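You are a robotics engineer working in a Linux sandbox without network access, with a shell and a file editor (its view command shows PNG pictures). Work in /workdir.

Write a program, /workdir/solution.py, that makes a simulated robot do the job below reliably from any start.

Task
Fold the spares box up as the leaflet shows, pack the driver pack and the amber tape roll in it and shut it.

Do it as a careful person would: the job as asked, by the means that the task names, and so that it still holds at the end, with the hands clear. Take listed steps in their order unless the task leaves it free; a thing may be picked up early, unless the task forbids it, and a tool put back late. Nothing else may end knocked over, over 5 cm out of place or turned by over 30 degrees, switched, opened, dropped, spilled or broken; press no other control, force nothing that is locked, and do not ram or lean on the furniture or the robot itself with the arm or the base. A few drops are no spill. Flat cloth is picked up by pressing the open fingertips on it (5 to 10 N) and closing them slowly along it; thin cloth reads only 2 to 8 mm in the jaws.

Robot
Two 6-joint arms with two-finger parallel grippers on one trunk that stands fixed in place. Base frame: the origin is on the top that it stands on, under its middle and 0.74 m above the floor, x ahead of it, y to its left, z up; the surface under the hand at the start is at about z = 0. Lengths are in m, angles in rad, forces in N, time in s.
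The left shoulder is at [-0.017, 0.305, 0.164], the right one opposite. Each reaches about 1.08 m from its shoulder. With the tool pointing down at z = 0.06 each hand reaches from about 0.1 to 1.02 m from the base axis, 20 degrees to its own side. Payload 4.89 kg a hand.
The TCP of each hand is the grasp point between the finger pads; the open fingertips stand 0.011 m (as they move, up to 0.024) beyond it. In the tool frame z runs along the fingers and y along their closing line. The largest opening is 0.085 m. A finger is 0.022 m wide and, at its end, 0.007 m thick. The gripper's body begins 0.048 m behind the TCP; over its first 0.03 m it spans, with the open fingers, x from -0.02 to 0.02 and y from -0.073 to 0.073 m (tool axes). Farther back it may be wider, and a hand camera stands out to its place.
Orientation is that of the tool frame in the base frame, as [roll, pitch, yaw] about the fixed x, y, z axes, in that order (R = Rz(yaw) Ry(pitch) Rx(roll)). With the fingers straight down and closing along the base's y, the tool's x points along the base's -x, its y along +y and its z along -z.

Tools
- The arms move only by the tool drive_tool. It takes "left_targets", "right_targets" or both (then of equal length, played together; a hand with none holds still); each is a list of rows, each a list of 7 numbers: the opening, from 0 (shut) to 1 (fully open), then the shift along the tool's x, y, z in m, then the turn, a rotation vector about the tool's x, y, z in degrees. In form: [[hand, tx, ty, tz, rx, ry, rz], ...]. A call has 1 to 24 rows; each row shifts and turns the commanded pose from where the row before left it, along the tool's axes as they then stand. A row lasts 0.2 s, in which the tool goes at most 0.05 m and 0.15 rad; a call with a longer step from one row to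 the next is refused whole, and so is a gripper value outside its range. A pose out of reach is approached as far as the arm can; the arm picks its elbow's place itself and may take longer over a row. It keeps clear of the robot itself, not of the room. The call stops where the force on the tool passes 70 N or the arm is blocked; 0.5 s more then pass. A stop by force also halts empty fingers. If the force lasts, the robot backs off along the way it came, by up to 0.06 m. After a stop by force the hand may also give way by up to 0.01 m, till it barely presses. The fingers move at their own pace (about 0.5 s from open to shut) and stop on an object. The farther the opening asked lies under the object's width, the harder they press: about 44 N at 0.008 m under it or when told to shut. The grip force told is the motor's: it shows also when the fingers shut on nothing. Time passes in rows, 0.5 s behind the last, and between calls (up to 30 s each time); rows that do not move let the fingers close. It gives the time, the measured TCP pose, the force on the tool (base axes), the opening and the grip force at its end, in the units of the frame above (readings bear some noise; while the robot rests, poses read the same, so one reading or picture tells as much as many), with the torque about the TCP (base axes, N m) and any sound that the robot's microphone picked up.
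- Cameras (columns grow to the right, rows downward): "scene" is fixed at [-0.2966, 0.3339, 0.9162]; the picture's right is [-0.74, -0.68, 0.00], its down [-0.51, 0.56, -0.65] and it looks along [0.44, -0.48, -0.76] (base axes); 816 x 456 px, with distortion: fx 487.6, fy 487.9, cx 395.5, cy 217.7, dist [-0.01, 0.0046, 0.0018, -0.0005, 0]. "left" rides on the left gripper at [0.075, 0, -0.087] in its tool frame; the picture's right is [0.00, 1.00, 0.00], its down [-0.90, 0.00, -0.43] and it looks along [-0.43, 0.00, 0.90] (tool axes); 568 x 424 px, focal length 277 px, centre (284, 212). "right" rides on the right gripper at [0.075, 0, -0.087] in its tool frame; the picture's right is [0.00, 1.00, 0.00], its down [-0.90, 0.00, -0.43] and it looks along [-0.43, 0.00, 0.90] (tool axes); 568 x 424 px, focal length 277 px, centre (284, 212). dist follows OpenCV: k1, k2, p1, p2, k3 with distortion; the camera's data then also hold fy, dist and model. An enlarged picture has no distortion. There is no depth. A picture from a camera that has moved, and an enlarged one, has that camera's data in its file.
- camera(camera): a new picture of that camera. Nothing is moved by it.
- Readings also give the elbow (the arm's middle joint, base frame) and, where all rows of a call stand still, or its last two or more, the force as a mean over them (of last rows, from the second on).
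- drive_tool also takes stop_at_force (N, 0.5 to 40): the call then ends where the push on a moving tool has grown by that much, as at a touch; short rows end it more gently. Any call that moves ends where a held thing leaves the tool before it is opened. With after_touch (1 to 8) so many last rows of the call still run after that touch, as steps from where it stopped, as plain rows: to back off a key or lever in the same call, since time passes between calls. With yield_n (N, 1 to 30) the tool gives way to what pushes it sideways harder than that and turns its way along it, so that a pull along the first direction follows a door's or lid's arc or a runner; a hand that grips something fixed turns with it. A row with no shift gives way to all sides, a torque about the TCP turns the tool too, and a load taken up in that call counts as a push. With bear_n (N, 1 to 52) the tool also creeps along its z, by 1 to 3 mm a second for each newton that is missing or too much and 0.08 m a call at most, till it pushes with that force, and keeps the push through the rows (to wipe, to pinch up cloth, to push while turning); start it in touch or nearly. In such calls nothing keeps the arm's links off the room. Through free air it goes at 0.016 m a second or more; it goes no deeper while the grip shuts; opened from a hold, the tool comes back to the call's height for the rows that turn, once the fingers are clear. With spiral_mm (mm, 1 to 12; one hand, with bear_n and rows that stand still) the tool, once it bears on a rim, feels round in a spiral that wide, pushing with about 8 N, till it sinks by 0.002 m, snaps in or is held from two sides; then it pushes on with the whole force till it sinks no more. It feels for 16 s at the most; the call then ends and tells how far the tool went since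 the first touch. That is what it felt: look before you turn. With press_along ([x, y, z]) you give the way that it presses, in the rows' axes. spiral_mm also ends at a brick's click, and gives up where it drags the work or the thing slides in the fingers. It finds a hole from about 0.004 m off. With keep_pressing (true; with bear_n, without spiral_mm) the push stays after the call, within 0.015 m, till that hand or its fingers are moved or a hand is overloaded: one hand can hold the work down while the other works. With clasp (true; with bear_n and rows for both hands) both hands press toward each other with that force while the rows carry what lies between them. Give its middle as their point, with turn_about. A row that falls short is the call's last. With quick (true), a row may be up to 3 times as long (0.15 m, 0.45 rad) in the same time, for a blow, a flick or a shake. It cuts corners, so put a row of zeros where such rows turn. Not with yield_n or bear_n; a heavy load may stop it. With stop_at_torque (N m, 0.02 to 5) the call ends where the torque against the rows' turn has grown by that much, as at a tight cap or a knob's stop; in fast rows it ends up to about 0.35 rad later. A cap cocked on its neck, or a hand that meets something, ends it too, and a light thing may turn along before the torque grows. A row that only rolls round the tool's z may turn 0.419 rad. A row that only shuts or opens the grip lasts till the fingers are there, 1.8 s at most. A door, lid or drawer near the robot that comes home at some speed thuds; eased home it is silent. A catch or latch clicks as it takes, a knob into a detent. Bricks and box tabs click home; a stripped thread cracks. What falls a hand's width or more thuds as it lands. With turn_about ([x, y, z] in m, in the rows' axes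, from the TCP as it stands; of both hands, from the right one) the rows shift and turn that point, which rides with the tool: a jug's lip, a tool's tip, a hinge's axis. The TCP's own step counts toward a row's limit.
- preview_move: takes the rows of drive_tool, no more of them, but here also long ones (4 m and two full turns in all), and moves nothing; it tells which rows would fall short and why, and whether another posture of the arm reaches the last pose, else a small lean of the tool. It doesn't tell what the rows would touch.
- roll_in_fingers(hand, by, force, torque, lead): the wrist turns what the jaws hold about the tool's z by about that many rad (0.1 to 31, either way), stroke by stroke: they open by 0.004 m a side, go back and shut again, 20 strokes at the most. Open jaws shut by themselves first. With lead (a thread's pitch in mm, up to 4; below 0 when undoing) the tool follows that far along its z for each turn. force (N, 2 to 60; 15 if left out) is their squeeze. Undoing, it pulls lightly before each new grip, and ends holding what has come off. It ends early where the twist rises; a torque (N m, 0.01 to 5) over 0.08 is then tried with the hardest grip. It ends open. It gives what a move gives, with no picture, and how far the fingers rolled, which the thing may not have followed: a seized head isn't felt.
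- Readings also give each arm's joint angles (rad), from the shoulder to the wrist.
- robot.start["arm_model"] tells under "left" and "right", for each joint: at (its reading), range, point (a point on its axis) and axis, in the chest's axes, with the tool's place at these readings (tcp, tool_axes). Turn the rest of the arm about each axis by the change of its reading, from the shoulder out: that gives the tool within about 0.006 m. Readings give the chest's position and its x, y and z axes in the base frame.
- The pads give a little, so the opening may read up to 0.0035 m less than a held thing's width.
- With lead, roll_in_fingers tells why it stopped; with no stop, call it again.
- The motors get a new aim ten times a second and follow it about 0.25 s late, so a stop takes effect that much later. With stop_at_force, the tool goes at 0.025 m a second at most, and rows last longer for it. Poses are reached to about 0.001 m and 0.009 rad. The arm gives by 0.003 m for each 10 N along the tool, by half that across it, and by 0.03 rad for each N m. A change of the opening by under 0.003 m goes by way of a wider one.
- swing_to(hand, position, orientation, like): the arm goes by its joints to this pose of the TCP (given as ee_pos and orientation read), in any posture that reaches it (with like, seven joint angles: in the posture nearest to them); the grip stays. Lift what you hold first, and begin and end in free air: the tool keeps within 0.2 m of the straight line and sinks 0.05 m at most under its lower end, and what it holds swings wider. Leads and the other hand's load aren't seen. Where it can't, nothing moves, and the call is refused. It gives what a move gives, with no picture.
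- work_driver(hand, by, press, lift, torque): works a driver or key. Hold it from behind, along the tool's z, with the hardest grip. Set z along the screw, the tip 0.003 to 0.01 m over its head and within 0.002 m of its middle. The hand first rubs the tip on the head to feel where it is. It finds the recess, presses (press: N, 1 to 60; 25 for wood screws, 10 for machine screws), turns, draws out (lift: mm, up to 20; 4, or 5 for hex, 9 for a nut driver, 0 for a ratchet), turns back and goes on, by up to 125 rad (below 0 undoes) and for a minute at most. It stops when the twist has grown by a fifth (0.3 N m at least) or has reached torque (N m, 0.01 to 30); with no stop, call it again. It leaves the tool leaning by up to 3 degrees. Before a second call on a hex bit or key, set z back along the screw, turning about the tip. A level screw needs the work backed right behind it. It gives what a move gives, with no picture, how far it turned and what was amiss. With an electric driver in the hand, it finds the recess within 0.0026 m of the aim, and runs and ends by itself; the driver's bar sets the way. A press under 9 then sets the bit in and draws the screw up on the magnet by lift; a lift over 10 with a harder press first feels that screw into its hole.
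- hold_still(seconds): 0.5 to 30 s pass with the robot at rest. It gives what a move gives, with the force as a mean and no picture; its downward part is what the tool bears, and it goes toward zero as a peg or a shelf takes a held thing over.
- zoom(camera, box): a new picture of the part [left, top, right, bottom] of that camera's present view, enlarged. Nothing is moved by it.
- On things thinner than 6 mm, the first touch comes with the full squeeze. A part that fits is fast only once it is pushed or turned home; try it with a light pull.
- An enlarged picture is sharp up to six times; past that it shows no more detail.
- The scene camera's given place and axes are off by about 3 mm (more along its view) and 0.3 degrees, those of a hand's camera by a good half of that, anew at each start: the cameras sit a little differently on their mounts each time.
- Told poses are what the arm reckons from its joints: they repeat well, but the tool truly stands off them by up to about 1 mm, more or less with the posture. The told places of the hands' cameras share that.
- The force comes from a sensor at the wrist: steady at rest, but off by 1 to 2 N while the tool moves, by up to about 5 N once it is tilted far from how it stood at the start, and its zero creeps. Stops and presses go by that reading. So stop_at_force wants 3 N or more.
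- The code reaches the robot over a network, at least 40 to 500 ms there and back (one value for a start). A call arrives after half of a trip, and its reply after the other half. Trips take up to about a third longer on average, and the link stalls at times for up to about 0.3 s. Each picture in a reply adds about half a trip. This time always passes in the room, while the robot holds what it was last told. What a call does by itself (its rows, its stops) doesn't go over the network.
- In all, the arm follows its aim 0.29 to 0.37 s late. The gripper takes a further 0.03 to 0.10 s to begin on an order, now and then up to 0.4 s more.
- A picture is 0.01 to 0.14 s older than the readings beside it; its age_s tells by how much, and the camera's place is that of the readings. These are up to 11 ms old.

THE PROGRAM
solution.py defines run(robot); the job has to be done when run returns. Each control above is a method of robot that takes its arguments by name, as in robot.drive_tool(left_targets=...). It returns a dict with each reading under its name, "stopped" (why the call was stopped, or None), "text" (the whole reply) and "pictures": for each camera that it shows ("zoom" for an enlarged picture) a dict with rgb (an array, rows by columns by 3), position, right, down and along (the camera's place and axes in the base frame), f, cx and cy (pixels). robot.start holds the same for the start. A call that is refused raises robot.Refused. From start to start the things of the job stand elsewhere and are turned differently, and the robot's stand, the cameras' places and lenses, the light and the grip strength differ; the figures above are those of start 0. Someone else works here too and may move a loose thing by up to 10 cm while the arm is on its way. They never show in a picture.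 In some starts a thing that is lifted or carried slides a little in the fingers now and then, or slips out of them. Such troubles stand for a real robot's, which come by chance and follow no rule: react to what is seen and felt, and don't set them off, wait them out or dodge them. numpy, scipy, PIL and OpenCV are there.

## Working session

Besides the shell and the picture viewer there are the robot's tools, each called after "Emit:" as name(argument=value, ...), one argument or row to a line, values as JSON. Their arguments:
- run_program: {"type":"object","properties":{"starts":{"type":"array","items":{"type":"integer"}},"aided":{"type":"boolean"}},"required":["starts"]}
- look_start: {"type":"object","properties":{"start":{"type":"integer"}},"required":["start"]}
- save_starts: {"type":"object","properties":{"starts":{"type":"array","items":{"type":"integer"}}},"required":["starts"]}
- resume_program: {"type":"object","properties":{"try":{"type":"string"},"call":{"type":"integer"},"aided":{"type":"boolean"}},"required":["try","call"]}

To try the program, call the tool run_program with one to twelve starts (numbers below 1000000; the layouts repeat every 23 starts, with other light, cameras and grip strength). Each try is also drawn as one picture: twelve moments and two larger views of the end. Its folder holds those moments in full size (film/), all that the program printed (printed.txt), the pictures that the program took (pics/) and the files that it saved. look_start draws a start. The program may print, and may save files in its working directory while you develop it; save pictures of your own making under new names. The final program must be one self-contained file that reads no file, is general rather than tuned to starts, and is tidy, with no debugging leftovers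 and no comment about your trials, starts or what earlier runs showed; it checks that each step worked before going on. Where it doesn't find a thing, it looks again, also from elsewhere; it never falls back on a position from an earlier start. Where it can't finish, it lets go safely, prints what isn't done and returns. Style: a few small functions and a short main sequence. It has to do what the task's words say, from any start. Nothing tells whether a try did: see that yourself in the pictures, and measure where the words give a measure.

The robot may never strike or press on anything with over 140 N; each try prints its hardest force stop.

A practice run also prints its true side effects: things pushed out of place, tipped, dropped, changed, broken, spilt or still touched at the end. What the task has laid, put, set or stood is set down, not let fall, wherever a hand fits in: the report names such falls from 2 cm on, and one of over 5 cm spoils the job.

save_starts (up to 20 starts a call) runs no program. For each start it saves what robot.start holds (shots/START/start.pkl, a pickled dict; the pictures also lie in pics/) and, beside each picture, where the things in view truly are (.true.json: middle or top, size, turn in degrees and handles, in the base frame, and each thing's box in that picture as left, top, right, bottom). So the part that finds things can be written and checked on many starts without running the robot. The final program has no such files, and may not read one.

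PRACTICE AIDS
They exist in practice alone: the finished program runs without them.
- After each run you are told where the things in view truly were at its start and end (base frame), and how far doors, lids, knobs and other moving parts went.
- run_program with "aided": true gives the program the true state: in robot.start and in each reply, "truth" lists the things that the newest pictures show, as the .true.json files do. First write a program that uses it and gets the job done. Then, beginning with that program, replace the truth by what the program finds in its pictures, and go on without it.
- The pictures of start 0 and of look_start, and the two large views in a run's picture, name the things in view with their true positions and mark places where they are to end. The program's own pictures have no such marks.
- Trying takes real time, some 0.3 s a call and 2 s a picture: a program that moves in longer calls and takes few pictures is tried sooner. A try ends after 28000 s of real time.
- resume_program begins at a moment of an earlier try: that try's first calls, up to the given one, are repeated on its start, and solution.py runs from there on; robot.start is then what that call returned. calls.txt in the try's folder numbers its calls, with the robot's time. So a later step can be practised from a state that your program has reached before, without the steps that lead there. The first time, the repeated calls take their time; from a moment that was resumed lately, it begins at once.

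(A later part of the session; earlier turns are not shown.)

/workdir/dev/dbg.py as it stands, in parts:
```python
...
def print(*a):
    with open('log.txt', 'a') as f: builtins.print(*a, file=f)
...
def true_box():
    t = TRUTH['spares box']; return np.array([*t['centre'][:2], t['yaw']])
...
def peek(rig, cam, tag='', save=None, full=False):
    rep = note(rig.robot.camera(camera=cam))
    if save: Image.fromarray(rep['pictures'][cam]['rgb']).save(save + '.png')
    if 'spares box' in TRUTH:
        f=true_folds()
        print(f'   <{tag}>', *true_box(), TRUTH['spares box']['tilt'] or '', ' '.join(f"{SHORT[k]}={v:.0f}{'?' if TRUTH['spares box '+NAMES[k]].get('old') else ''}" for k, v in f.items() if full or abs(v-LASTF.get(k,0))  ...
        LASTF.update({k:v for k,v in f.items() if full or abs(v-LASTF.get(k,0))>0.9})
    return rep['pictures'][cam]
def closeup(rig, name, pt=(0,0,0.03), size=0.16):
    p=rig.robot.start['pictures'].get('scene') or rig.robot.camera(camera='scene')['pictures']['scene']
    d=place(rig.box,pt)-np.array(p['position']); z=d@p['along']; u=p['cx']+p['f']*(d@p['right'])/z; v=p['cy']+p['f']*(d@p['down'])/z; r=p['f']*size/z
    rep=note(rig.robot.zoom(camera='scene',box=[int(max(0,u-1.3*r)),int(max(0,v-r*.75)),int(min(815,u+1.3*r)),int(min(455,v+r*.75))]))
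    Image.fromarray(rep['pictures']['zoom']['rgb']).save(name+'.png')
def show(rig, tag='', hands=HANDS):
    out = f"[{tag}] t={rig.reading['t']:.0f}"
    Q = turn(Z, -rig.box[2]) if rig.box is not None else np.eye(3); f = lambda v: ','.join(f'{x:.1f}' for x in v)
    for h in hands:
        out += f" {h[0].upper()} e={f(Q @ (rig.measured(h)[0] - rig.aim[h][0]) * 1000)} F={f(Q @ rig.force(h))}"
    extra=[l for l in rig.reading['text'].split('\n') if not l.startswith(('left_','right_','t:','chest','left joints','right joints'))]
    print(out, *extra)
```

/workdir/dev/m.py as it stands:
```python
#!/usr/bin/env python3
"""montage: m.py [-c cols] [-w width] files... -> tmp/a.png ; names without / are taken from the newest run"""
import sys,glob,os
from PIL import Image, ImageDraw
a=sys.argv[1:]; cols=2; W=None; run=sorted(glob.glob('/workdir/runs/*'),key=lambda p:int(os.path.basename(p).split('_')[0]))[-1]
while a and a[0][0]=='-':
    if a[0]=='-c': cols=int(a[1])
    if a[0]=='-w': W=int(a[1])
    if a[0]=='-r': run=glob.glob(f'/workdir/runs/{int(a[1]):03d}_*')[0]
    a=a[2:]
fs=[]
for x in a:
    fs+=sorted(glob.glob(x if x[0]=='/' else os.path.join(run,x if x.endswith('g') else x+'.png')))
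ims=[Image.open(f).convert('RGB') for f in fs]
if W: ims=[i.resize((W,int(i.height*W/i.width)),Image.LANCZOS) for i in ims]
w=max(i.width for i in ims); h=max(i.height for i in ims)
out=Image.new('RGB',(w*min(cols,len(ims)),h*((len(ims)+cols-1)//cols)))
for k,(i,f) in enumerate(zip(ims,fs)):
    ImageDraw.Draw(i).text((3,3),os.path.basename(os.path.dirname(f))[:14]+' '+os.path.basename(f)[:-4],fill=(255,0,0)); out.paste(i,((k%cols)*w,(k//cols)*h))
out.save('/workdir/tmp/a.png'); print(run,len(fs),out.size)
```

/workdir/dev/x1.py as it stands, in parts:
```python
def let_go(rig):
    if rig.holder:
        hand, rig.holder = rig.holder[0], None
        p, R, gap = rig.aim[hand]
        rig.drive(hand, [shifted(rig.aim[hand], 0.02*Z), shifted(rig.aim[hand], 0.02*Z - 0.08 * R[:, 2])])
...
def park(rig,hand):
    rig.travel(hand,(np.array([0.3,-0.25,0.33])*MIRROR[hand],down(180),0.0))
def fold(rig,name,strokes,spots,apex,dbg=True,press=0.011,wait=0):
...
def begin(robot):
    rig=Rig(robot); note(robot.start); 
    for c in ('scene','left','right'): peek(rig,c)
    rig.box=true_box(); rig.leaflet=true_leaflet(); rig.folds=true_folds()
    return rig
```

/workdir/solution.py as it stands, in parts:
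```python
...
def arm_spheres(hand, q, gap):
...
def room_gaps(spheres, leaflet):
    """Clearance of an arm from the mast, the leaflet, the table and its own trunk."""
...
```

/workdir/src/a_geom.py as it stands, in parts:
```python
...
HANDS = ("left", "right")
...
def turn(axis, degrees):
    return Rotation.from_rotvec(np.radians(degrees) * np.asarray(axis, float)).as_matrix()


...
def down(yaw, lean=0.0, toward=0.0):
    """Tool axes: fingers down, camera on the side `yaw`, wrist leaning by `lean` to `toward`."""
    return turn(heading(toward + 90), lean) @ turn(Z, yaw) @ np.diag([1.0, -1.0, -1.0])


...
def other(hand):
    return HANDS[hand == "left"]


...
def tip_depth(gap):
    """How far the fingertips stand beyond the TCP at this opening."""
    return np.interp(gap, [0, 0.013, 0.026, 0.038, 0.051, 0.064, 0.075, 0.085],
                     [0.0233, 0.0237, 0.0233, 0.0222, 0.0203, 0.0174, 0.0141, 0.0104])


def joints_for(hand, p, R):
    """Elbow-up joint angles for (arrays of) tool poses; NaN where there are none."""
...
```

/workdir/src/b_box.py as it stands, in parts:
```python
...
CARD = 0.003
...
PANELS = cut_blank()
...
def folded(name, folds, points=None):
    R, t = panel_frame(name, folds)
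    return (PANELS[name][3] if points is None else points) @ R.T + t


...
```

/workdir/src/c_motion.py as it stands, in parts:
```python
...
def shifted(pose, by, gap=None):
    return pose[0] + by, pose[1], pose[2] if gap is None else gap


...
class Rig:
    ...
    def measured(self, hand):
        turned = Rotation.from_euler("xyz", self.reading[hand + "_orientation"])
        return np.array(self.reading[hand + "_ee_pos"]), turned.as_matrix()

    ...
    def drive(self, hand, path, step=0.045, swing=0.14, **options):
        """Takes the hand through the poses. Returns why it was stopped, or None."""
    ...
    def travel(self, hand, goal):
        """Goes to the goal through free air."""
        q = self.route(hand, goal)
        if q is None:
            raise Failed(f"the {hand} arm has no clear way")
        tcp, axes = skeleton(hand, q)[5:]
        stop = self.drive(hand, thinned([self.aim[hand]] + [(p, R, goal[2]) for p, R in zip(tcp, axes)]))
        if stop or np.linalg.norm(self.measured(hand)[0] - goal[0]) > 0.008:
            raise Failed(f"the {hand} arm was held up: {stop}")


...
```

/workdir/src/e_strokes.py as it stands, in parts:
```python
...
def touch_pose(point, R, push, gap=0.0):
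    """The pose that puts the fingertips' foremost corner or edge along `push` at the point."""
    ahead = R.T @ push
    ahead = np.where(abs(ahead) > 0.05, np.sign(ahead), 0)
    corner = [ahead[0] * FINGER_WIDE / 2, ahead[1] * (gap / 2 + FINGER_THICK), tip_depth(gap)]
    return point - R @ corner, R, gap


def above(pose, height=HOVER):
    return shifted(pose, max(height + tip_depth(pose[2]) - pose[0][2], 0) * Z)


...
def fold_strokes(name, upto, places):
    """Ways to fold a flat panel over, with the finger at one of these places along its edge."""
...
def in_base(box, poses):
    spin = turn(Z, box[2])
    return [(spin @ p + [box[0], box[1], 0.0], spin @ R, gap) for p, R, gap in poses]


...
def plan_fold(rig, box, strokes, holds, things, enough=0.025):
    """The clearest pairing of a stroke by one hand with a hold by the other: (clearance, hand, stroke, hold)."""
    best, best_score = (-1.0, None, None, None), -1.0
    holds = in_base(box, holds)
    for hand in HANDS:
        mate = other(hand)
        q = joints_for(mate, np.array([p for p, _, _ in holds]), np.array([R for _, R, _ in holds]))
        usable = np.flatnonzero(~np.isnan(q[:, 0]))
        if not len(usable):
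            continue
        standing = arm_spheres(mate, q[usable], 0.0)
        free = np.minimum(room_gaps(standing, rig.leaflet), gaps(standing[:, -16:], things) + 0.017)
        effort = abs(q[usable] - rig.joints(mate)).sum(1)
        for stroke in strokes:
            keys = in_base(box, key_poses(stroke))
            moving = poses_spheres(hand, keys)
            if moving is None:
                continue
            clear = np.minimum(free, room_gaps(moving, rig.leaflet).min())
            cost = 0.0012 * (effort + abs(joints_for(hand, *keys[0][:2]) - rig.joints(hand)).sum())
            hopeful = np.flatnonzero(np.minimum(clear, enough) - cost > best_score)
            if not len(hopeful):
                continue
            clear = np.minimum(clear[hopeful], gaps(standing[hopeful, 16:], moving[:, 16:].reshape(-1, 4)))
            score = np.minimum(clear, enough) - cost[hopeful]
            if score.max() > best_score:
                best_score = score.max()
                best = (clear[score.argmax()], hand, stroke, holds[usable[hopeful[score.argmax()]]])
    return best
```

View /workdir/tmp/a.png

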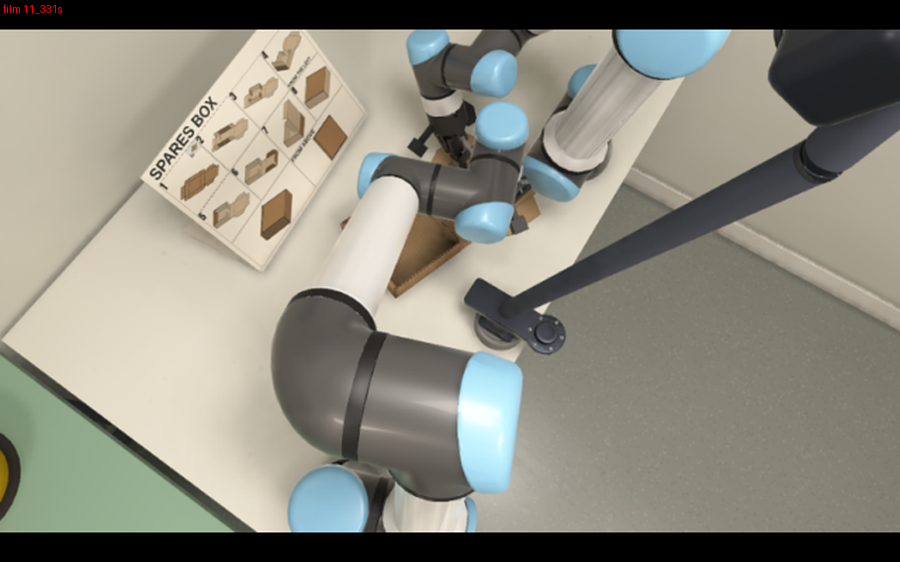

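```bash
cd /workdir && sed -i 's/gaps(standing\[hopeful, 16:\], moving\[:, 16:\].reshape(-1, 4))/gaps(standing[hopeful], moving.reshape(-1, 4))/' src/e_strokes.py && cat >> dev/x2.py <<'E'
def shift_tray(rig,hand,goal,yaw=0):
    g=lambda gap,z:(np.array([0,-0.0783,z+tip_depth(0.01)]),down(yaw),gap)
    rig.travel(hand,in_base(rig.box,[g(0.035,0.085)])[0])
    rig.drive(hand,in_base(rig.box,[g(0.035,0.025),g(0.0,0.025),g(0.0,0.026)]))
    rig.drive(hand,[in_base(rig.box+(np.array(goal)-rig.box)*k,[g(0.0,0.026)])[0] for k in np.linspace(0,1,6)],0.02,0.06); rig.box=np.array(goal)
    rig.drive(hand,in_base(rig.box,[g(0.0,0.025),g(0.035,0.025),g(0.035,0.085)])); peek(rig,hand); rig.box=true_box()
E
cat > dev/e12.py <<'E'
def run(robot):
    rig=begin(robot)
    for h in HANDS: rig.aim[h]=shifted(rig.aim[h],0*Z,0.0)
    rig.holder=('left',rig.aim['left']); let_go(rig); park(rig,'right')
    shift_tray(rig,'left',(0.28,0.04,180))
    for s,m in ((1,'+'),(-1,'-')):
        fold(rig,'wing'+m,fold_strokes('wing'+m,150,(-0.02,0.02)),[(-s*0.055,0.2),(-s*0.04,0.16),(0,0.12),(0,0.04)],{'wing'+m:150}); rig.box=true_box()
    fold(rig,'flap',fold_strokes('flap',170,(-0.02,0,0.02)),[(0,0.15),(0,0.12)],{'flap':170},wait=12); rig.box=true_box()
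    let_go(rig)
    for h in HANDS: park(rig,h)
    closeup(rig,'z',(0,0.1,0.02),0.22); peek(rig,'right',full=True)
E
dev/b x1 x2 e12
```

```text
(no output)
```

Emit:
resume_program(
  try="023_start4",
  call=178,
  aided=true,
)

```text
start 4: the program crashed; ended at 327 s after 6 calls; force stops 0; side effects: none; picture: runs/024_start4/film.png
truly, at the start (base frame, m): spares box middle [0.248, -0.04, 0.002], turned 160.0 degrees; spares box inside top [0.248, -0.042, 0.003], turned 160.0 degrees; amber tape roll middle [0.004, 0.179, 0.008], turned 50.0 degrees; box leaflet middle [0.564, -0.037, 0.133], turned -85.0 degrees; spares box left front ear middle [0.39, 0.022, 0.002], turned to -0.0 degrees (shut 90.0, open 0.0); spares box left side middle [0.354, -0.079, 0.002], turned to 0.0 degrees (shut 90.0, open 0.0); spares box left back ear middle [0.317, -0.179, 0.002], turned to 0.0 degrees (shut 90.0, open 0.0); spares box front wall middle [0.285, 0.06, 0.002], turned to -0.0 degrees (shut 90.0, open 0.0); spares box wall top middle [0.295, 0.087, 0.002], turned to -0.0 degrees (shut 90.0, open 0.0); spares box inner wall middle [0.305, 0.114, 0.002], turned to -0.0 degrees (shut 90.0, open 0.0); spares box left lid wing middle [0.271, -0.275, 0.002], turned to 0.0 degrees (shut 90.0, open 0.0); spares box back wall middle [0.211, -0.141, 0.002], turned to -0.0 degrees (shut 90.0, open 0.0)
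truly, at the end (base frame, m): spares box middle [0.254, -0.042, 0.002], turned 161.0 degrees; driver pack middle [0.224, 0.221, 0.009], turned 68.0 degrees; spares box inside top [0.253, -0.044, 0.003], turned 161.0 degrees; spares box wall top middle [0.28, 0.032, 0.052], turned to 92.1 degrees (shut 90.0, open 0.0); spares box front wall middle [0.281, 0.035, 0.027], turned to 89.4 degrees (shut 90.0, open 0.0); spares box inner wall middle [0.278, 0.028, 0.027], turned to 87.1 degrees (shut 90.0, open 0.0); spares box right front ear middle [0.225, 0.051, 0.027], turned to 89.6 degrees (shut 90.0, open 0.0); spares box left front ear middle [0.334, 0.013, 0.027], turned to 89.6 degrees (shut 90.0, open 0.0); spares box right side middle [0.172, -0.013, 0.027], turned to 89.4 degrees (shut 90.0, open 0.0); spares box left side middle [0.335, -0.071, 0.027], turned to 89.4 degrees (shut 90.0, open 0.0); spares box right back ear middle [0.173, -0.097, 0.027], turned to 90.0 degrees (shut 90.0, open 0.0); spares box left back ear middle [0.283, -0.135, 0.027], turned to 90.7 degrees (shut 90.0, open 0.0); spares box back wall middle [0.218, -0.143, 0.002], turned to 0.0 degrees (shut 90.0, open 0.0); box leaflet middle [0.564, -0.037, 0.133], turned -85.0 degrees; spares box lid middle [0.184, -0.24, 0.002], turned to -0.0 degrees (shut 90.0, open 0.0); spares box right lid wing middle [0.087, -0.209, 0.002], turned to 0.0 degrees (shut 90.0, open 0.0)
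truly, parts that move: spares box left front ear turns from 90 (shut) to 0 (open) degrees: -0 at the start, -0 to 89.6 on the way, 89.6 at the end; spares box left side turns from 90 (shut) to 0 (open) degrees: 0 at the start, 0 to 89.5 on the way, 89.4 at the end; spares box left back ear turns from 90 (shut) to 0 (open) degrees: 0 at the start, 0 to 152.7 on the way, 90.7 at the end; spares box front wall turns from 90 (shut) to 0 (open) degrees: -0 at the start, -0 to 90.5 on the way, 89.4 at the end; spares box wall top turns from 90 (shut) to 0 (open) degrees: -0 at the start, -0 to 92.1 on the way, 92.1 at the end; spares box inner wall turns from 90 (shut) to 0 (open) degrees: -0 at the start, -0 to 104.6 on the way, 87.1 at the end; spares box left lid wing turns from 90 (shut) to 0 (open) degrees: 0 at the start, 0 to 0 on the way, 0 at the end; spares box back wall turns from 90 (shut) to 0 (open) degrees: -0 at the start, -0 to 0.1 on the way, 0 at the end
Traceback (most recent call last):
  File "solution.py", line 624, in run
    shift_tray(rig,'left',(0.28,0.04,180))
    ~~~~~~~~~~^^^^^^^^^^^^^^^^^^^^^^^^^^^^
  File "solution.py", line 616, in shift_tray
    rig.travel(hand,in_base(rig.box,[g(0.035,0.085)])[0])
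    ~~~~~~~~~~^^^^^^^^^^^^^^^^^^^^^^^^^^^^^^^^^^^^^^^^^^^
  File "solution.py", line 352, in travel
    raise Failed(f"the {hand} arm was held up: {stop}")
<run_path>.Failed: the left arm was held up: None
```

```bash
cd /workdir && dev/l | cut -c1-400; tail -1 runs/024*/calls.txt; dev/m.py -c 1 -w 800 z
```

```text
## /workdir/runs/024_start4
   <> 0.254 -0.042 161.0  S-=89 S+=89 FE-=90 FE+=90 BE-=91 BE+=90 FR=89 RIM=92 IN=87
   <> 0.254 -0.042 161.0  
   <> 0.254 -0.042 161.0  
184 326.7 s drive_toolTraceback (most recent call last):
  File "/workdir/dev/m.py", line 16, in <module>
    w=max(i.width for i in ims); h=max(i.height for i in ims)
ValueError: max() iterable argument is empty
```

```bash
cd /workdir && cat > dev/zz.py <<'E'
_run=run
def run(robot):
    import traceback
    try: _run(robot)
    except Exception as e:
        print(traceback.format_exc()[-900:]); r=robot.hold_still(seconds=0.5)
        rig=RIGS[-1]; print(rig.reading['text'])
        for h in HANDS: print(h,'aim',rig.aim[h][0],joints_for(h,*rig.aim[h][:2]))
E
sed -i 's/    rig=Rig(robot); note(robot.start); /    rig=Rig(robot); note(robot.start); RIGS.append(rig)/' dev/x1.py; echo 'RIGS=[]' >> dev/dbg.py; dev/b x1 x2 e12 zz; python3 - <<'E'
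import pickle
d=pickle.load(open('/workdir/shots/4/start.pkl','rb'))
for h in ('left','right'): print([ (j['range']) for j in d['arm_model'][h]['joints']] if 'joints' in d['arm_model'][h] else d['arm_model'][h])
E
```

```text
{'at': [-0.19268, -0.06859, 0.0, 1.71479, 1.64619, 1.57045, -0.19234], 'range': [[-2.96706, 2.96706], [-1.65806, 1.95477], [0.0, 0.0], [0.03491, 2.86234], [-1.15192, 4.76475], [-2.96706, 2.96706], [-3.05433, 3.05433]], 'point': [[0.06, 0.42, 0.0], [0.0864, 0.2846, 0.0], [0.0864, 0.2846, 0.0], [0.0328, 0.4076, 0.424], [0.4164, 0.4824, 0.3945], [0.4407, 0.3577, 0.3945], [0.5389, 0.3768, 0.2944]], 'axis': [[0.0, 0.0, -1.0], [-0.1914, 0.9815, 0.0], [0.0, 0.0, 0.0], [-0.1914, 0.9815, 0.0], [0.1914, -0.9815, 0.0], [0.9815, 0.1914, -0.0002], [0.0001, 0.0004, 1.0]], 'slides': [False, False, False, False, False, False, False], 'tcp': [0.5389, 0.3768, 0.1524], 'tool_axes': [[-1.0, -0.0004, 0.0001], [-0.0004, 1.0, -0.0004], [-0.0001, -0.0004, -1.0]]}
{'at': [0.35867, 0.21031, 0.0, 1.50029, 1.70938, 1.56975, 0.35867], 'range': [[-2.96706, 2.96706], [-1.65806, 1.95477], [0.0, 0.0], [0.03491, 2.86234], [-1.15192, 4.76475], [-2.96706, 2.96706], [-3.05433, 3.05433]], 'point': [[0.06, -0.42, 0.0], [0.0116, -0.2908, 0.0], [0.0116, -0.2908, 0.0], [0.1406, -0.3823, 0.4157], [0.5041, -0.246, 0.361], [0.4595, -0.1271, 0.361], [0.553, -0.092, 0.2609]], 'axis': [[0.0, 0.0, 1.0], [-0.351, 0.9364, 0.0], [0.0, 0.0, 0.0], [-0.351, 0.9364, 0.0], [0.351, -0.9364, 0.0], [-0.9364, -0.351, 0.0013], [-0.0016, 0.0005, -1.0]], 'slides': [False, False, False, False, False, False, False], 'tcp': [0.5528, -0.0919, 0.1188], 'tool_axes': [[-1.0, 0.0, 0.0016], [0.0, 1.0, 0.0005], [-0.0016, 0.0005, -1.0]]}
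```

Emit:
resume_program(
  try="023_start4",
  call=178,
  aided=true,
)

```text
start 4: the program ran to its end; ended at 328 s after 7 calls; force stops 0; side effects: none; picture: runs/025_start4/film.png
truly, at the start (base frame, m): spares box middle [0.248, -0.04, 0.002], turned 160.0 degrees; spares box inside top [0.248, -0.042, 0.003], turned 160.0 degrees; amber tape roll middle [0.004, 0.179, 0.008], turned 50.0 degrees; box leaflet middle [0.564, -0.037, 0.133], turned -85.0 degrees; spares box left front ear middle [0.39, 0.022, 0.002], turned to -0.0 degrees (shut 90.0, open 0.0); spares box left side middle [0.354, -0.079, 0.002], turned to 0.0 degrees (shut 90.0, open 0.0); spares box left back ear middle [0.317, -0.179, 0.002], turned to 0.0 degrees (shut 90.0, open 0.0); spares box front wall middle [0.285, 0.06, 0.002], turned to -0.0 degrees (shut 90.0, open 0.0); spares box wall top middle [0.295, 0.087, 0.002], turned to -0.0 degrees (shut 90.0, open 0.0); spares box inner wall middle [0.305, 0.114, 0.002], turned to -0.0 degrees (shut 90.0, open 0.0); spares box left lid wing middle [0.271, -0.275, 0.002], turned to 0.0 degrees (shut 90.0, open 0.0); spares box back wall middle [0.211, -0.141, 0.002], turned to -0.0 degrees (shut 90.0, open 0.0)
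truly, at the end (base frame, m): spares box middle [0.254, -0.042, 0.002], turned 161.0 degrees; driver pack middle [0.224, 0.221, 0.009], turned 68.0 degrees; spares box inside top [0.253, -0.044, 0.003], turned 161.0 degrees; spares box wall top middle [0.28, 0.032, 0.052], turned to 92.1 degrees (shut 90.0, open 0.0); spares box front wall middle [0.281, 0.035, 0.027], turned to 89.4 degrees (shut 90.0, open 0.0); spares box inner wall middle [0.278, 0.028, 0.027], turned to 87.1 degrees (shut 90.0, open 0.0); spares box right front ear middle [0.225, 0.051, 0.027], turned to 89.6 degrees (shut 90.0, open 0.0); spares box left front ear middle [0.334, 0.013, 0.027], turned to 89.6 degrees (shut 90.0, open 0.0); spares box right side middle [0.172, -0.013, 0.027], turned to 89.4 degrees (shut 90.0, open 0.0); spares box left side middle [0.335, -0.071, 0.027], turned to 89.4 degrees (shut 90.0, open 0.0); spares box left back ear middle [0.283, -0.135, 0.027], turned to 90.7 degrees (shut 90.0, open 0.0); spares box right back ear middle [0.173, -0.097, 0.027], turned to 90.0 degrees (shut 90.0, open 0.0); spares box back wall middle [0.218, -0.143, 0.002], turned to 0.0 degrees (shut 90.0, open 0.0); box leaflet middle [0.564, -0.037, 0.133], turned -85.0 degrees; spares box lid middle [0.184, -0.24, 0.002], turned to -0.0 degrees (shut 90.0, open 0.0); spares box right lid wing middle [0.087, -0.209, 0.002], turned to 0.0 degrees (shut 90.0, open 0.0)
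truly, parts that move: spares box left front ear turns from 90 (shut) to 0 (open) degrees: -0 at the start, -0 to 89.6 on the way, 89.6 at the end; spares box left side turns from 90 (shut) to 0 (open) degrees: 0 at the start, 0 to 89.4 on the way, 89.4 at the end; spares box left back ear turns from 90 (shut) to 0 (open) degrees: 0 at the start, 0 to 90.7 on the way, 90.7 at the end; spares box front wall turns from 90 (shut) to 0 (open) degrees: -0 at the start, -0 to 89.4 on the way, 89.4 at the end; spares box wall top turns from 90 (shut) to 0 (open) degrees: -0 at the start, -0 to 92.1 on the way, 92.1 at the end; spares box inner wall turns from 90 (shut) to 0 (open) degrees: -0 at the start, -0 to 87.1 on the way, 87.1 at the end; spares box left lid wing turns from 90 (shut) to 0 (open) degrees: 0 at the start, 0 to 0 on the way, 0 at the end; spares box back wall turns from 90 (shut) to 0 (open) degrees: -0 at the start, -0 to 0.1 on the way, 0 at the end
```

```bash
cd /workdir && dev/l | cut -c1-400
```

```text
## /workdir/runs/025_start4
   <> 0.254 -0.042 161.0  S-=89 S+=89 FE-=90 BE-=91 BE+=90 FR=89 RIM=92 IN=87
   <> 0.254 -0.042 161.0  
   <> 0.254 -0.042 161.0  
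Traceback (most recent call last):
  File "solution.py", line 635, in run
    try: _run(robot)
         ~~~~^^^^^^^
  File "solution.py", line 625, in run
    shift_tray(rig,'left',(0.28,0.04,180))
    ~~~~~~~~~~^^^^^^^^^^^^^^^^^^^^^^^^^^^^
  File "solution.py", line 617, in shift_tray
    rig.travel(hand,in_base(rig.box,[g(0.035,0.085)])[0])
    ~~~~~~~~~~^^^^^^^^^^^^^^^^^^^^^^^^^^^^^^^^^^^^^^^^^^^
  File "solution.py", line 352, in travel
    raise Failed(f"the {hand} arm was held up: {stop}")
<run_path>.Failed: the left arm was held up: None

t: 326.7
left_ee_pos: [0.2796, 0.0321, 0.0974]
left_orientation: [3.138, -0.007, 2.815]
left_contact_force: [0.5, 0.9, 0.0]
left_ft_torque: [-0.15, 0.09, 0.02]
left_opening: 0.0347
left_grasp_force: 0.1
left_joint angles: [0.75, 0.056, 0.0, 2.201, 2.248, 1.571, 0.424]
left_elbow: [0.0729, 0.399, 0.5878]
right_ee_pos: [0.2997, -0.2491, 0.3304]
right_orientation: [-3.14, 0.0, 3.136]
right_contact_force: [0.1, -0.2, -0.3]
right_ft_torque: [0.04, 0.02, -0.01]
right_opening: 0.0
right_grasp_force: 23.9
right_joint angles: [0.15, -0.562, 0.0, 2.009, 1.445, 1.573, 0.154]
right_elbow: [-0.1649, -0.447, 0.5241]
left joints allow a turn about the tool's z of: [3.491, -2.618]
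chest position: [-0.0, 0.0001, 0.1641]
chest axes: [[1.0, 0.0, 0.0], [0.0, 1.0, 0.0], [0.0, 0.0, 1.0]]
left aim [0.2795 0.032  0.1086] [0.7506 0.0324 2.1914 2.2238 1.5708 0.419 ]
right aim [ 0.3  -0.25  0.33] [ 0.1432 -0.5639  2.0099  1.446   1.5708  0.1432]
```

```bash
cd /workdir && python3 - <<'E'
s=open('src/c_motion.py').read()
s=s.replace("""        if stop or np.linalg.norm(self.measured(hand)[0] - goal[0]) > 0.008:
""","""        if not stop and 0.0025 < np.linalg.norm(self.measured(hand)[0] - goal[0]) < 0.02:
            self.aim[hand] = (*self.measured(hand), goal[2])
            stop = self.drive(hand, [goal])
        if stop or np.linalg.norm(self.measured(hand)[0] - goal[0]) > 0.008:
""")
open('src/c_motion.py','w').write(s)
E
dev/b x1 x2 e12 zz
```

```text
(no output)
```

Emit:
resume_program(
  try="023_start4",
  call=178,
  aided=true,
)

```text
start 4: the program ran to its end; ended at 418 s after 50 calls; force stops 0; side effects: none; picture: runs/026_start4/film.png
truly, at the start (base frame, m): spares box middle [0.248, -0.04, 0.002], turned 160.0 degrees; spares box inside top [0.248, -0.042, 0.003], turned 160.0 degrees; amber tape roll middle [0.004, 0.179, 0.008], turned 50.0 degrees; box leaflet middle [0.564, -0.037, 0.133], turned -85.0 degrees; spares box left front ear middle [0.39, 0.022, 0.002], turned to -0.0 degrees (shut 90.0, open 0.0); spares box left side middle [0.354, -0.079, 0.002], turned to 0.0 degrees (shut 90.0, open 0.0); spares box left back ear middle [0.317, -0.179, 0.002], turned to 0.0 degrees (shut 90.0, open 0.0); spares box front wall middle [0.285, 0.06, 0.002], turned to -0.0 degrees (shut 90.0, open 0.0); spares box wall top middle [0.295, 0.087, 0.002], turned to -0.0 degrees (shut 90.0, open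 0.0); spares box inner wall middle [0.305, 0.114, 0.002], turned to -0.0 degrees (shut 90.0, open 0.0); spares box left lid wing middle [0.271, -0.275, 0.002], turned to 0.0 degrees (shut 90.0, open 0.0); spares box back wall middle [0.211, -0.141, 0.002], turned to -0.0 degrees (shut 90.0, open 0.0)
truly, at the end (base frame, m): spares box middle [0.28, 0.04, 0.002], turned -178.0 degrees; driver pack middle [0.224, 0.221, 0.009], turned 68.0 degrees; spares box inside top [0.28, 0.039, 0.003], turned -178.0 degrees; amber tape roll middle [0.004, 0.179, 0.008], turned 50.0 degrees; spares box wall top middle [0.278, 0.119, 0.053], turned to 90.4 degrees (shut 90.0, open 0.0); spares box lid flap middle [0.287, -0.242, 0.022], turned to 99.4 degrees (shut 90.0, open 0.0); spares box front wall middle [0.278, 0.122, 0.027], turned to 89.4 degrees (shut 90.0, open 0.0); spares box inner wall middle [0.278, 0.115, 0.027], turned to 88.8 degrees (shut 90.0, open 0.0); spares box lid middle [0.285, -0.169, 0.002], turned to 0.0 degrees (shut 90.0, open 0.0); spares box right front ear middle [0.22, 0.117, 0.027], turned to 89.6 degrees (shut 90.0, open 0.0); spares box left lid wing middle [0.387, -0.169, 0.002], turned to 0.3 degrees (shut 90.0, open 0.0); spares box right lid wing middle [0.184, -0.175, 0.002], turned to 0.3 degrees (shut 90.0, open 0.0); spares box left side middle [0.366, 0.043, 0.027], turned to 89.3 degrees (shut 90.0, open 0.0); spares box left back ear middle [0.34, -0.036, 0.027], turned to 90.5 degrees (shut 90.0, open 0.0); spares box right back ear middle [0.224, -0.039, 0.027], turned to 89.8 degrees (shut 90.0, open 0.0); spares box back wall middle [0.283, -0.067, 0.002], turned to -0.0 degrees (shut 90.0, open 0.0)
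truly, parts that move: spares box left front ear turns from 90 (shut) to 0 (open) degrees: -0 at the start, -0 to 89.6 on the way, 89.6 at the end; spares box left side turns from 90 (shut) to 0 (open) degrees: 0 at the start, 0 to 89.4 on the way, 89.3 at the end; spares box left back ear turns from 90 (shut) to 0 (open) degrees: 0 at the start, 0 to 90.7 on the way, 90.5 at the end; spares box front wall turns from 90 (shut) to 0 (open) degrees: -0 at the start, -0 to 89.6 on the way, 89.4 at the end; spares box wall top turns from 90 (shut) to 0 (open) degrees: -0 at the start, -0 to 92.1 on the way, 90.4 at the end; spares box inner wall turns from 90 (shut) to 0 (open) degrees: -0 at the start, -0 to 88.8 on the way, 88.8 at the end; spares box left lid wing turns from 90 (shut) to 0 (open) degrees: 0 at the start, 0 to 9.5 on the way, 0.3 at the end; spares box back wall turns from 90 (shut) to 0 (open) degrees: -0 at the start, -0.1 to 7.6 on the way, -0 at the end
```

```bash
cd /workdir && dev/l | cut -c1-400; tail -1 runs/026*/calls.txt; dev/m.py -c 1 -w 800 z
```

```text
## /workdir/runs/026_start4
   <> 0.254 -0.042 161.0  S-=89 S+=89 FE-=90 BE-=91 BE+=90 FR=89 RIM=92 IN=87
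   <> 0.254 -0.042 161.0  
   <> 0.254 -0.042 161.0  
   <> 0.28 0.04 180.0  FE+=90 RIM=90 IN=89
## wing+ right 0.031 [-0.      0.04    0.0263] 0.1
[4] t=353 L e=-3.7,1.0,10.9 F=-6.5,-3.4,26.9 R e=0.6,0.1,0.6 F=-0.0,0.4,0.5
   <apex> 0.282 0.039 -175.0  
   <rest> 0.282 0.039 -175.0  
## wing- right 0.026 [0.     0.04   0.0263] 0.2
[4] t=371 L e=0.6,1.3,11.0 F=6.2,-3.2,29.0 R e=-0.1,0.0,1.1 F=-0.6,0.6,1.0
   <apex> 0.279 0.039 -179.0  
   <rest> 0.28 0.039 -179.0  
## flap right 0.028 [-0.      0.12    0.0263] 0.1
[4] t=406 L e=-0.2,-0.9,11.0 F=1.8,-9.2,26.1 R e=0.2,-0.1,2.0 F=-1.4,0.9,2.8
   <apex> 0.28 0.041 -178.0  FL=166
   <rest> 0.28 0.041 -178.0  FL=99
   <> 0.28 0.04 -178.0  S-=89 S+=89? FE-=90? FE+=90 BE-=90 BE+=90 FR=89 RIM=90 IN=89 BK=-0 LID=0 W-=0 W+=0 FL=99
228 418.4 s camera
/workdir/runs/026_start4 1 (800, 444)
```

```bash
cd /workdir && ls runs | tail -3 && cat > dev/e12.py <<'E'
def run(robot):
    rig=begin(robot)
    for s,m in ((1,'+'),(-1,'-')):
        fold(rig,'wing'+m,fold_strokes('wing'+m,150,(-0.02,0.0)),[(-s*0.055,0.21),(-s*0.04,0.2)],{'wing'+m:150}); rig.box=true_box()
    let_go(rig)
    for h in HANDS: park(rig,h)
    closeup(rig,'z',(0,0.1,0.02),0.22); peek(rig,'right',full=True)
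E
dev/b x1 x2 e12 zz
```

```text
024_start4
025_start4
026_start4
```

Emit:
resume_program(
  try="026_start4",
  call=228,
  aided=true,
)

```text
start 4: the program ran to its end; ended at 474 s after 33 calls; force stops 0; side effects: none; picture: runs/027_start4/film.png
truly, at the start (base frame, m): spares box middle [0.248, -0.04, 0.002], turned 160.0 degrees; spares box inside top [0.248, -0.042, 0.003], turned 160.0 degrees; amber tape roll middle [0.004, 0.179, 0.008], turned 50.0 degrees; box leaflet middle [0.564, -0.037, 0.133], turned -85.0 degrees; spares box left front ear middle [0.39, 0.022, 0.002], turned to -0.0 degrees (shut 90.0, open 0.0); spares box left side middle [0.354, -0.079, 0.002], turned to 0.0 degrees (shut 90.0, open 0.0); spares box left back ear middle [0.317, -0.179, 0.002], turned to 0.0 degrees (shut 90.0, open 0.0); spares box front wall middle [0.285, 0.06, 0.002], turned to -0.0 degrees (shut 90.0, open 0.0); spares box wall top middle [0.295, 0.087, 0.002], turned to -0.0 degrees (shut 90.0, open 0.0); spares box inner wall middle [0.305, 0.114, 0.002], turned to -0.0 degrees (shut 90.0, open 0.0); spares box left lid wing middle [0.271, -0.275, 0.002], turned to 0.0 degrees (shut 90.0, open 0.0); spares box back wall middle [0.211, -0.141, 0.002], turned to -0.0 degrees (shut 90.0, open 0.0)
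truly, at the end (base frame, m): spares box middle [0.284, 0.041, 0.002], turned -179.0 degrees; driver pack middle [0.224, 0.221, 0.009], turned 68.0 degrees; spares box inside top [0.285, 0.039, 0.003], turned -179.0 degrees; amber tape roll middle [0.004, 0.179, 0.008], turned 50.0 degrees; spares box wall top middle [0.283, 0.119, 0.053], turned to 90.4 degrees (shut 90.0, open 0.0); spares box lid flap middle [0.291, -0.242, 0.022], turned to 99.4 degrees (shut 90.0, open 0.0); spares box front wall middle [0.283, 0.122, 0.027], turned to 89.4 degrees (shut 90.0, open 0.0); spares box left lid wing middle [0.378, -0.17, 0.02], turned to 71.5 degrees (shut 90.0, open 0.0); spares box inner wall middle [0.283, 0.115, 0.027], turned to 88.8 degrees (shut 90.0, open 0.0); spares box right lid wing middle [0.202, -0.174, 0.02], turned to 73.9 degrees (shut 90.0, open 0.0); spares box lid middle [0.289, -0.169, 0.002], turned to 0.0 degrees (shut 90.0, open 0.0); spares box left back ear middle [0.345, -0.036, 0.027], turned to 90.5 degrees (shut 90.0, open 0.0); spares box left side middle [0.371, 0.043, 0.027], turned to 89.3 degrees (shut 90.0, open 0.0); spares box right back ear middle [0.228, -0.039, 0.027], turned to 89.8 degrees (shut 90.0, open 0.0); spares box back wall middle [0.287, -0.067, 0.002], turned to -0.1 degrees (shut 90.0, open 0.0); spares box right side middle [0.198, 0.039, 0.027], turned to 89.3 degrees (shut 90.0, open 0.0)
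truly, parts that move: spares box left front ear turns from 90 (shut) to 0 (open) degrees: -0 at the start, -0 to 89.6 on the way, 89.6 at the end; spares box left side turns from 90 (shut) to 0 (open) degrees: 0 at the start, 0 to 89.4 on the way, 89.3 at the end; spares box left back ear turns from 90 (shut) to 0 (open) degrees: 0 at the start, 0 to 90.7 on the way, 90.5 at the end; spares box front wall turns from 90 (shut) to 0 (open) degrees: -0 at the start, -0 to 89.6 on the way, 89.4 at the end; spares box wall top turns from 90 (shut) to 0 (open) degrees: -0 at the start, -0 to 92.1 on the way, 90.4 at the end; spares box inner wall turns from 90 (shut) to 0 (open) degrees: -0 at the start, -0 to 88.8 on the way, 88.8 at the end; spares box left lid wing turns from 90 (shut) to 0 (open) degrees: 0 at the start, 0 to 138.9 on the way, 71.5 at the end; spares box back wall turns from 90 (shut) to 0 (open) degrees: -0 at the start, -0.1 to 7.6 on the way, -0.1 at the end
```

```bash
cd /workdir && dev/l | cut -c1-300; tail -1 $(ls -d runs/* | tail -1)/calls.txt; dev/m.py -c 1 -w 800 z
```

```text
## /workdir/runs/027_start4
   <> 0.28 0.04 -178.0  S-=89 S+=89 BE-=90 BE+=90 FR=89 RIM=90 IN=89 FL=99
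   <> 0.28 0.04 -178.0  
   <> 0.28 0.04 -178.0  
## wing+ right 0.036 [-0.0566  0.2084  0.0272] 0.1
[4] t=440 L e=-5.7,0.7,8.8 F=-7.1,0.3,18.9 R e=-0.8,-0.5,1.8 F=2.6,1.3,4.5
   <apex> 0.287 0.04 -179.0  W+=143
   <rest> 0.287 0.04 -179.0  W+=74
## wing- right 0.005 [0.055  0.2078 0.0272] 0.1
[4] t=464 L e=-0.7,0.3,8.8 F=5.0,-3.1,20.2 R e=-1.8,-0.8,3.0 F=-1.4,0.3,5.1
   <apex> 0.284 0.04 -179.0  W-=139
   <rest> 0.284 0.04 -179.0  W-=72
   <> 0.284 0.041 -179.0  S-=89 S+=89? FE-=90 BE-=90 BE+=90 FR=89 RIM=90 IN=89 BK=-0 LID=0 W-=72 W+=74 FL=99
261 474.2 s camera
/workdir/runs/027_start4 1 (800, 444)
```

View /workdir/tmp/a.png

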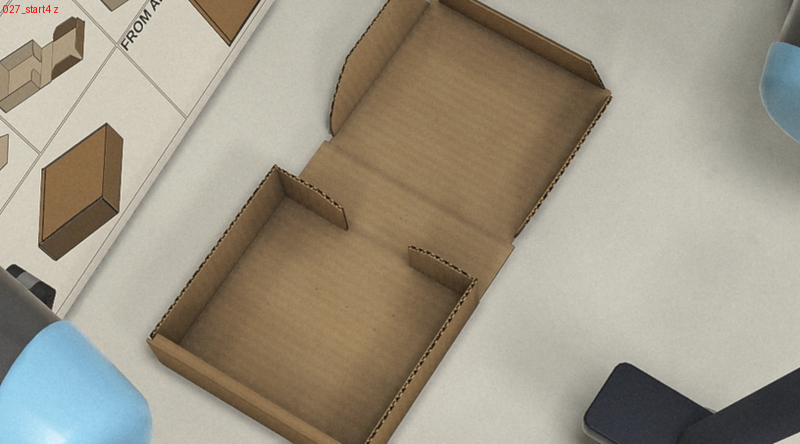

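```bash
cd /workdir && cat >> dev/x2.py <<'E'
def on_lid(back,lid,radius,R,sink=0.0):
    point=folded('lid',{'back':back,'lid':lid},PANELS['lid'][1]+radius*Y-CARD/2*Z)-sink*Z
    return touch_pose(point,R,-Y)
def lift_strokes(flap=99):
    for yaw in (0,180):
        def at(back,gap,out=0.0):
            point=folded('flap',{'back':back,'flap':flap},PANELS['flap'][1]+(0.014+out)*Y)
            R=down(yaw,back+flap-90,-90)
            return point-tip_depth(0)*R[:,2],R,gap
        yield [([at(0,0.03,0.06),at(0,0.03)],0.03),([at(0,0.0)]+[at(a,0.0) for a in range(5,41,5)],0.03),([at(a,0.0) for a in (30,20,14)]+[at(14,0.03),at(14,0.03,0.06)],0.03)]
def shut_strokes():
    for yaw in (90,270):
        R=down(yaw)
        out=touch_pose(np.array([0,0.3,0.02]),R,-Y)
        st=[([above(out,0.12),out],0.04),([on_lid(a,0,0.153,R,0.014) for a in (12,20,30,45,60)],0.02),([on_lid(a,0,0.153,R,0.014) for a in (70,80,89)],0.02)]
        st+=[([on_lid(89,a,0.138,R) for a in L],0.012) for L in ((10,),(20,),(30,))]
        yield st
E
cat > dev/e13.py <<'E'
def run(robot):
    rig=begin(robot)
    fold(rig,'lift',lift_strokes(),[(0,-0.035)],{},dbg=2)
    fold(rig,'raise',shut_strokes(),[(0,-0.035)],{'back':90,'lid':30},dbg=2)
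    hand=other(rig.holder[0]); R=turn(Z,-rig.box[2])@rig.aim[hand][1]
    let_go(rig); peek(rig,hand)
    rig.travel(other(hand),in_base(rig.box,[(np.array([0,-0.22,0.14]),down(90,50,-90),0.0)])[0])
    for a in (40,50,60,70,75,80,85,90,93):
        rig.drive(hand,in_base(rig.box,[on_lid(89,a,0.138,R)]),0.01); show(rig,a,[hand]); peek(rig,other(hand),save=f'l{a}')
    rig.drive(hand,[shifted(rig.aim[hand],0.06*Z)],0.01); peek(rig,other(hand),save='l99')
    for h in HANDS: park(rig,h)
    closeup(rig,'z',(0,0.0,0.02),0.18); peek(rig,'left',full=True)
E
dev/b x1 x2 e13 zz
```

```text
(no output)
```

Emit:
resume_program(
  try="027_start4",
  call=261,
  aided=true,
)

```text
start 4: the program ran to its end; ended at 519 s after 33 calls; force stops 0; side effects: none; picture: runs/028_start4/film.png
truly, at the start (base frame, m): spares box middle [0.248, -0.04, 0.002], turned 160.0 degrees; spares box inside top [0.248, -0.042, 0.003], turned 160.0 degrees; amber tape roll middle [0.004, 0.179, 0.008], turned 50.0 degrees; box leaflet middle [0.564, -0.037, 0.133], turned -85.0 degrees; spares box left front ear middle [0.39, 0.022, 0.002], turned to -0.0 degrees (shut 90.0, open 0.0); spares box left side middle [0.354, -0.079, 0.002], turned to 0.0 degrees (shut 90.0, open 0.0); spares box left back ear middle [0.317, -0.179, 0.002], turned to 0.0 degrees (shut 90.0, open 0.0); spares box front wall middle [0.285, 0.06, 0.002], turned to -0.0 degrees (shut 90.0, open 0.0); spares box wall top middle [0.295, 0.087, 0.002], turned to -0.0 degrees (shut 90.0, open 0.0); spares box inner wall middle [0.305, 0.114, 0.002], turned to -0.0 degrees (shut 90.0, open 0.0); spares box left lid wing middle [0.271, -0.275, 0.002], turned to 0.0 degrees (shut 90.0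, open 0.0); spares box back wall middle [0.211, -0.141, 0.002], turned to -0.0 degrees (shut 90.0, open 0.0)
truly, at the end (base frame, m): spares box middle [0.285, 0.041, 0.002], turned -178.0 degrees; driver pack middle [0.224, 0.221, 0.009], turned 68.0 degrees; spares box inside top [0.285, 0.039, 0.003], turned -178.0 degrees; spares box wall top middle [0.283, 0.119, 0.053], turned to 90.4 degrees (shut 90.0, open 0.0); spares box front wall middle [0.283, 0.122, 0.027], turned to 89.4 degrees (shut 90.0, open 0.0); spares box inner wall middle [0.283, 0.115, 0.027], turned to 88.8 degrees (shut 90.0, open 0.0); spares box left back ear middle [0.346, -0.036, 0.027], turned to 90.5 degrees (shut 90.0, open 0.0); spares box right back ear middle [0.229, -0.039, 0.027], turned to 89.8 degrees (shut 90.0, open 0.0); spares box left side middle [0.372, 0.043, 0.027], turned to 89.2 degrees (shut 90.0, open 0.0); spares box right side middle [0.198, 0.038, 0.027], turned to 89.2 degrees (shut 90.0, open 0.0); spares box back wall middle [0.288, -0.066, 0.005], turned to 8.3 degrees (shut 90.0, open 0.0); spares box lid middle [0.291, -0.167, 0.019], turned to -0.6 degrees (shut 90.0, open 0.0); spares box right lid wing middle [0.203, -0.17, 0.038], turned to 73.9 degrees (shut 90.0, open 0.0); spares box left lid wing middle [0.379, -0.166, 0.038], turned to 71.5 degrees (shut 90.0, open 0.0); spares box lid flap middle [0.293, -0.237, 0.05], turned to 99.5 degrees (shut 90.0, open 0.0); box leaflet middle [0.564, -0.037, 0.133], turned -85.0 degrees
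truly, parts that move: spares box left front ear turns from 90 (shut) to 0 (open) degrees: -0 at the start, -0 to 89.6 on the way, 89.6 at the end; spares box left side turns from 90 (shut) to 0 (open) degrees: 0 at the start, 0 to 89.3 on the way, 89.2 at the end; spares box left back ear turns from 90 (shut) to 0 (open) degrees: 0 at the start, 0 to 90.5 on the way, 90.5 at the end; spares box front wall turns from 90 (shut) to 0 (open) degrees: -0 at the start, -0 to 89.4 on the way, 89.4 at the end; spares box wall top turns from 90 (shut) to 0 (open) degrees: -0 at the start, -0 to 90.4 on the way, 90.4 at the end; spares box inner wall turns from 90 (shut) to 0 (open) degrees: -0 at the start, -0 to 88.8 on the way, 88.8 at the end; spares box left lid wing turns from 90 (shut) to 0 (open) degrees: 0 at the start, 0 to 138.9 on the way, 71.5 at the end; spares box back wall turns from 90 (shut) to 0 (open) degrees: -0 at the start, -0.1 to 31.7 on the way, 8.3 at the end
```

```bash
cd /workdir && dev/l | cut -c1-300; tail -1 $(ls -d runs/* | tail -1)/calls.txt; dev/m.py -c 4 -w 400 raise 'l[0-9]*' z
```

```text
## /workdir/runs/028_start4
   <> 0.284 0.041 -179.0  S-=89 FE-=90 BE-=90 BE+=90 FR=89 RIM=90 IN=89 W-=72 W+=74 FL=99
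   <> 0.284 0.041 -179.0  
   <> 0.284 0.041 -179.0  S+=89
## lift right 0.027 [-0.     -0.0335  0.0287] 0.0
[0] t=484 L e=-0.7,-0.3,10.7 F=4.6,-2.1,29.2 R e=0.3,0.3,0.6 F=-0.3,0.3,-1.1
   <apex> 0.285 0.041 -179.0  
[1] t=487 L e=-1.1,0.0,10.7 F=3.7,0.3,28.6 R e=-0.2,-0.0,0.2 F=1.7,-0.5,-8.1
   <apex> 0.285 0.04 -179.0  BK=32 LID=11 FL=96
[2] t=490 L e=-1.1,-0.2,10.6 F=3.2,-0.6,28.3 R e=-0.5,0.8,0.6 F=-0.8,-0.1,-2.9
   <apex> 0.285 0.04 -179.0  BK=6 LID=-2 FL=98
   <rest> 0.285 0.04 -179.0  
## raise right 0.014 [-0.     -0.0335  0.0287] 0.0
[0] t=497 L e=-1.3,-0.2,10.6 F=2.6,-0.0,28.4 R e=0.4,0.9,0.2 F=-0.1,0.8,0.5
   <apex> 0.285 0.04 -179.0  
[1] t=500 L e=-1.4,-0.2,10.6 F=1.9,-0.2,28.6 R e=-0.8,0.8,0.3 F=0.0,0.7,0.2
   <apex> 0.286 0.04 -179.0  BK=9 LID=-0 FL=100
[2] t=503 L e=-1.4,-0.2,10.6 F=1.7,0.3,27.9 R e=-1.0,0.5,0.2 F=-0.4,1.4,-0.4
   <apex> 0.286 0.04 -179.0  
[3] t=504 L e=-1.5,-0.1,10.6 F=1.8,-0.0,28.3 R e=-0.8,0.8,0.3 F=-0.3,1.0,0.3
   <apex> 0.286 0.04 -179.0  
[4] t=506 L e=-1.5,-0.1,10.6 F=1.7,-0.1,28.0 R e=-1.6,0.6,-0.3 F=0.2,0.2,0.2
   <apex> 0.286 0.04 -179.0  
[5] t=507 L e=-1.5,-0.1,10.6 F=1.7,0.2,28.4 R e=-1.4,0.4,0.4 F=-0.1,0.2,0.5
   <apex> 0.286 0.04 -179.0  
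   <rest> 0.286 0.04 -179.0  
   <> 0.285 0.041 -178.0  
Traceback (most recent call last):
  File "solution.py", line 656, in run
    try: _run(robot)
         ~~~~^^^^^^^
  File "solution.py", line 647, in run
    rig.travel(other(hand),in_base(rig.box,[(np.array([0,-0.22,0.14]),down(90,50,-90),0.0)])[0])
    ~~~~~~~~~~^^^^^^^^^^^^^^^^^^^^^^^^^^^^^^^^^^^^^^^^^^^^^^^^^^^^^^^^^^^^^^^^^^^^^^^^^^^^^^^^^^
  File "solution.py", line 355, in travel
    raise Failed(f"the {hand} arm was held up: {stop}")
<run_path>.Failed: the left arm was held up: None

t: 518.2
left_ee_pos: [0.2783, 0.2544, 0.1285]
left_orientation: [-2.789, -0.686, -2.211]
left_contact_force: [0.6, -0.6, -1.8]
left_ft_torque: [-0.09, 0.13, -0.09]
left_opening: 0.0
left_grasp_force: 24.6
left_joint angles: [-0.599, -0.635, 0.0, 2.597, 1.407, 1.023, 0.3]
left_elbow: [-0.1441, 0.272, 0.5061]
left hand out of reach, approached as far as the arm can: row 1 (row 1: the arm would meet the robot's body; short by 0.003 m and 0.122 rad)
right_ee_pos: [0.2859, 0.0125, 0.1974]
right_orientation: [-3.141, 0.002, 1.587]
right_contact_force: [-0.1, -0.4, 0.0]
right_ft_torque: [0.05, 0.0, 0.0]
right_opening: 0.0
right_grasp_force: 24.8
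right_joint angles: [0.812, 0.017, 0.0, 1.944, 1.96, 1.571, 2.367]
right_elbow: [0.06, -0.4099, 0.5891]
left joints allow a turn about the tool's z of: [0.524, 0.0]
chest position: [-0.0, 0.0001, 0.1641]
chest axes: [[1.0, 0.0, 0.0], [0.0, 1.0, 0.0], [0.0, 0.0, 1.0]]
left aim [0.2802 0.261  0.14  ] [-0.7809 -0.7027  2.6093  1.2174  0.9843  0.5915]
right aim [0.2845 0.013  0.1971] [0.8142 0.0158 1.9471 1.963  1.5708 2.3675]
294 519.4 s hold_still
/workdir/runs/028_start4 1 (400, 298)
```

```bash
cd /workdir && python3 - <<'E'
s=open('dev/x2.py').read()
s=s.replace("[at(a,0.0) for a in range(5,41,5)],0.03),([at(a,0.0) for a in (30,20,14)]+[at(14,0.03),at(14,0.03,0.06)],0.03)]","[at(a,0.0) for a in range(5,41,5)],0.03),([at(40,0.03),at(40,0.03,0.02)],0.03)]")
s=s.replace("np.array([0,0.3,0.02])","np.array([0,0.3,0.006])").replace("for a in (12,20,30,45,60)","for a in (6,12,20,30,45,60)")
open('dev/x2.py','w').write(s)
s=open('dev/e13.py').read()
s=s.replace("(np.array([0,-0.22,0.14]),down(90,50,-90),0.0)","(np.array([0,-0.16,0.1]),down(-90,22,-90),0.08)")
open('dev/e13.py','w').write(s)
E
dev/b x1 x2 e13 zz; python3 - <<'E'
import sys; sys.path.insert(0,'/workdir')
from solution import *
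import builtins
q=np.array([-0.599,-0.635,2.597,1.407,1.023,0.3]); s=arm_spheres('left',q,0)
builtins.print(room_gaps(s,None))
d=cdist(s[:,:3],s[:13,:3])-s[:,3:]-s[:13,3]
builtins.print([(i,d[i].argmin(),round(d[i].min(),3)) for i in range(20,len(s)) if d[i].min()<0.06])
E
```

```text
0.011668427986018068
[(36, np.int64(4), np.float64(0.046)), (37, np.int64(4), np.float64(0.044)), (38, np.int64(4), np.float64(0.047)), (47, np.int64(4), np.float64(0.058)), (48, np.int64(4), np.float64(0.036)), (49, np.int64(4), np.float64(0.02)), (50, np.int64(4), np.float64(0.012))]
```

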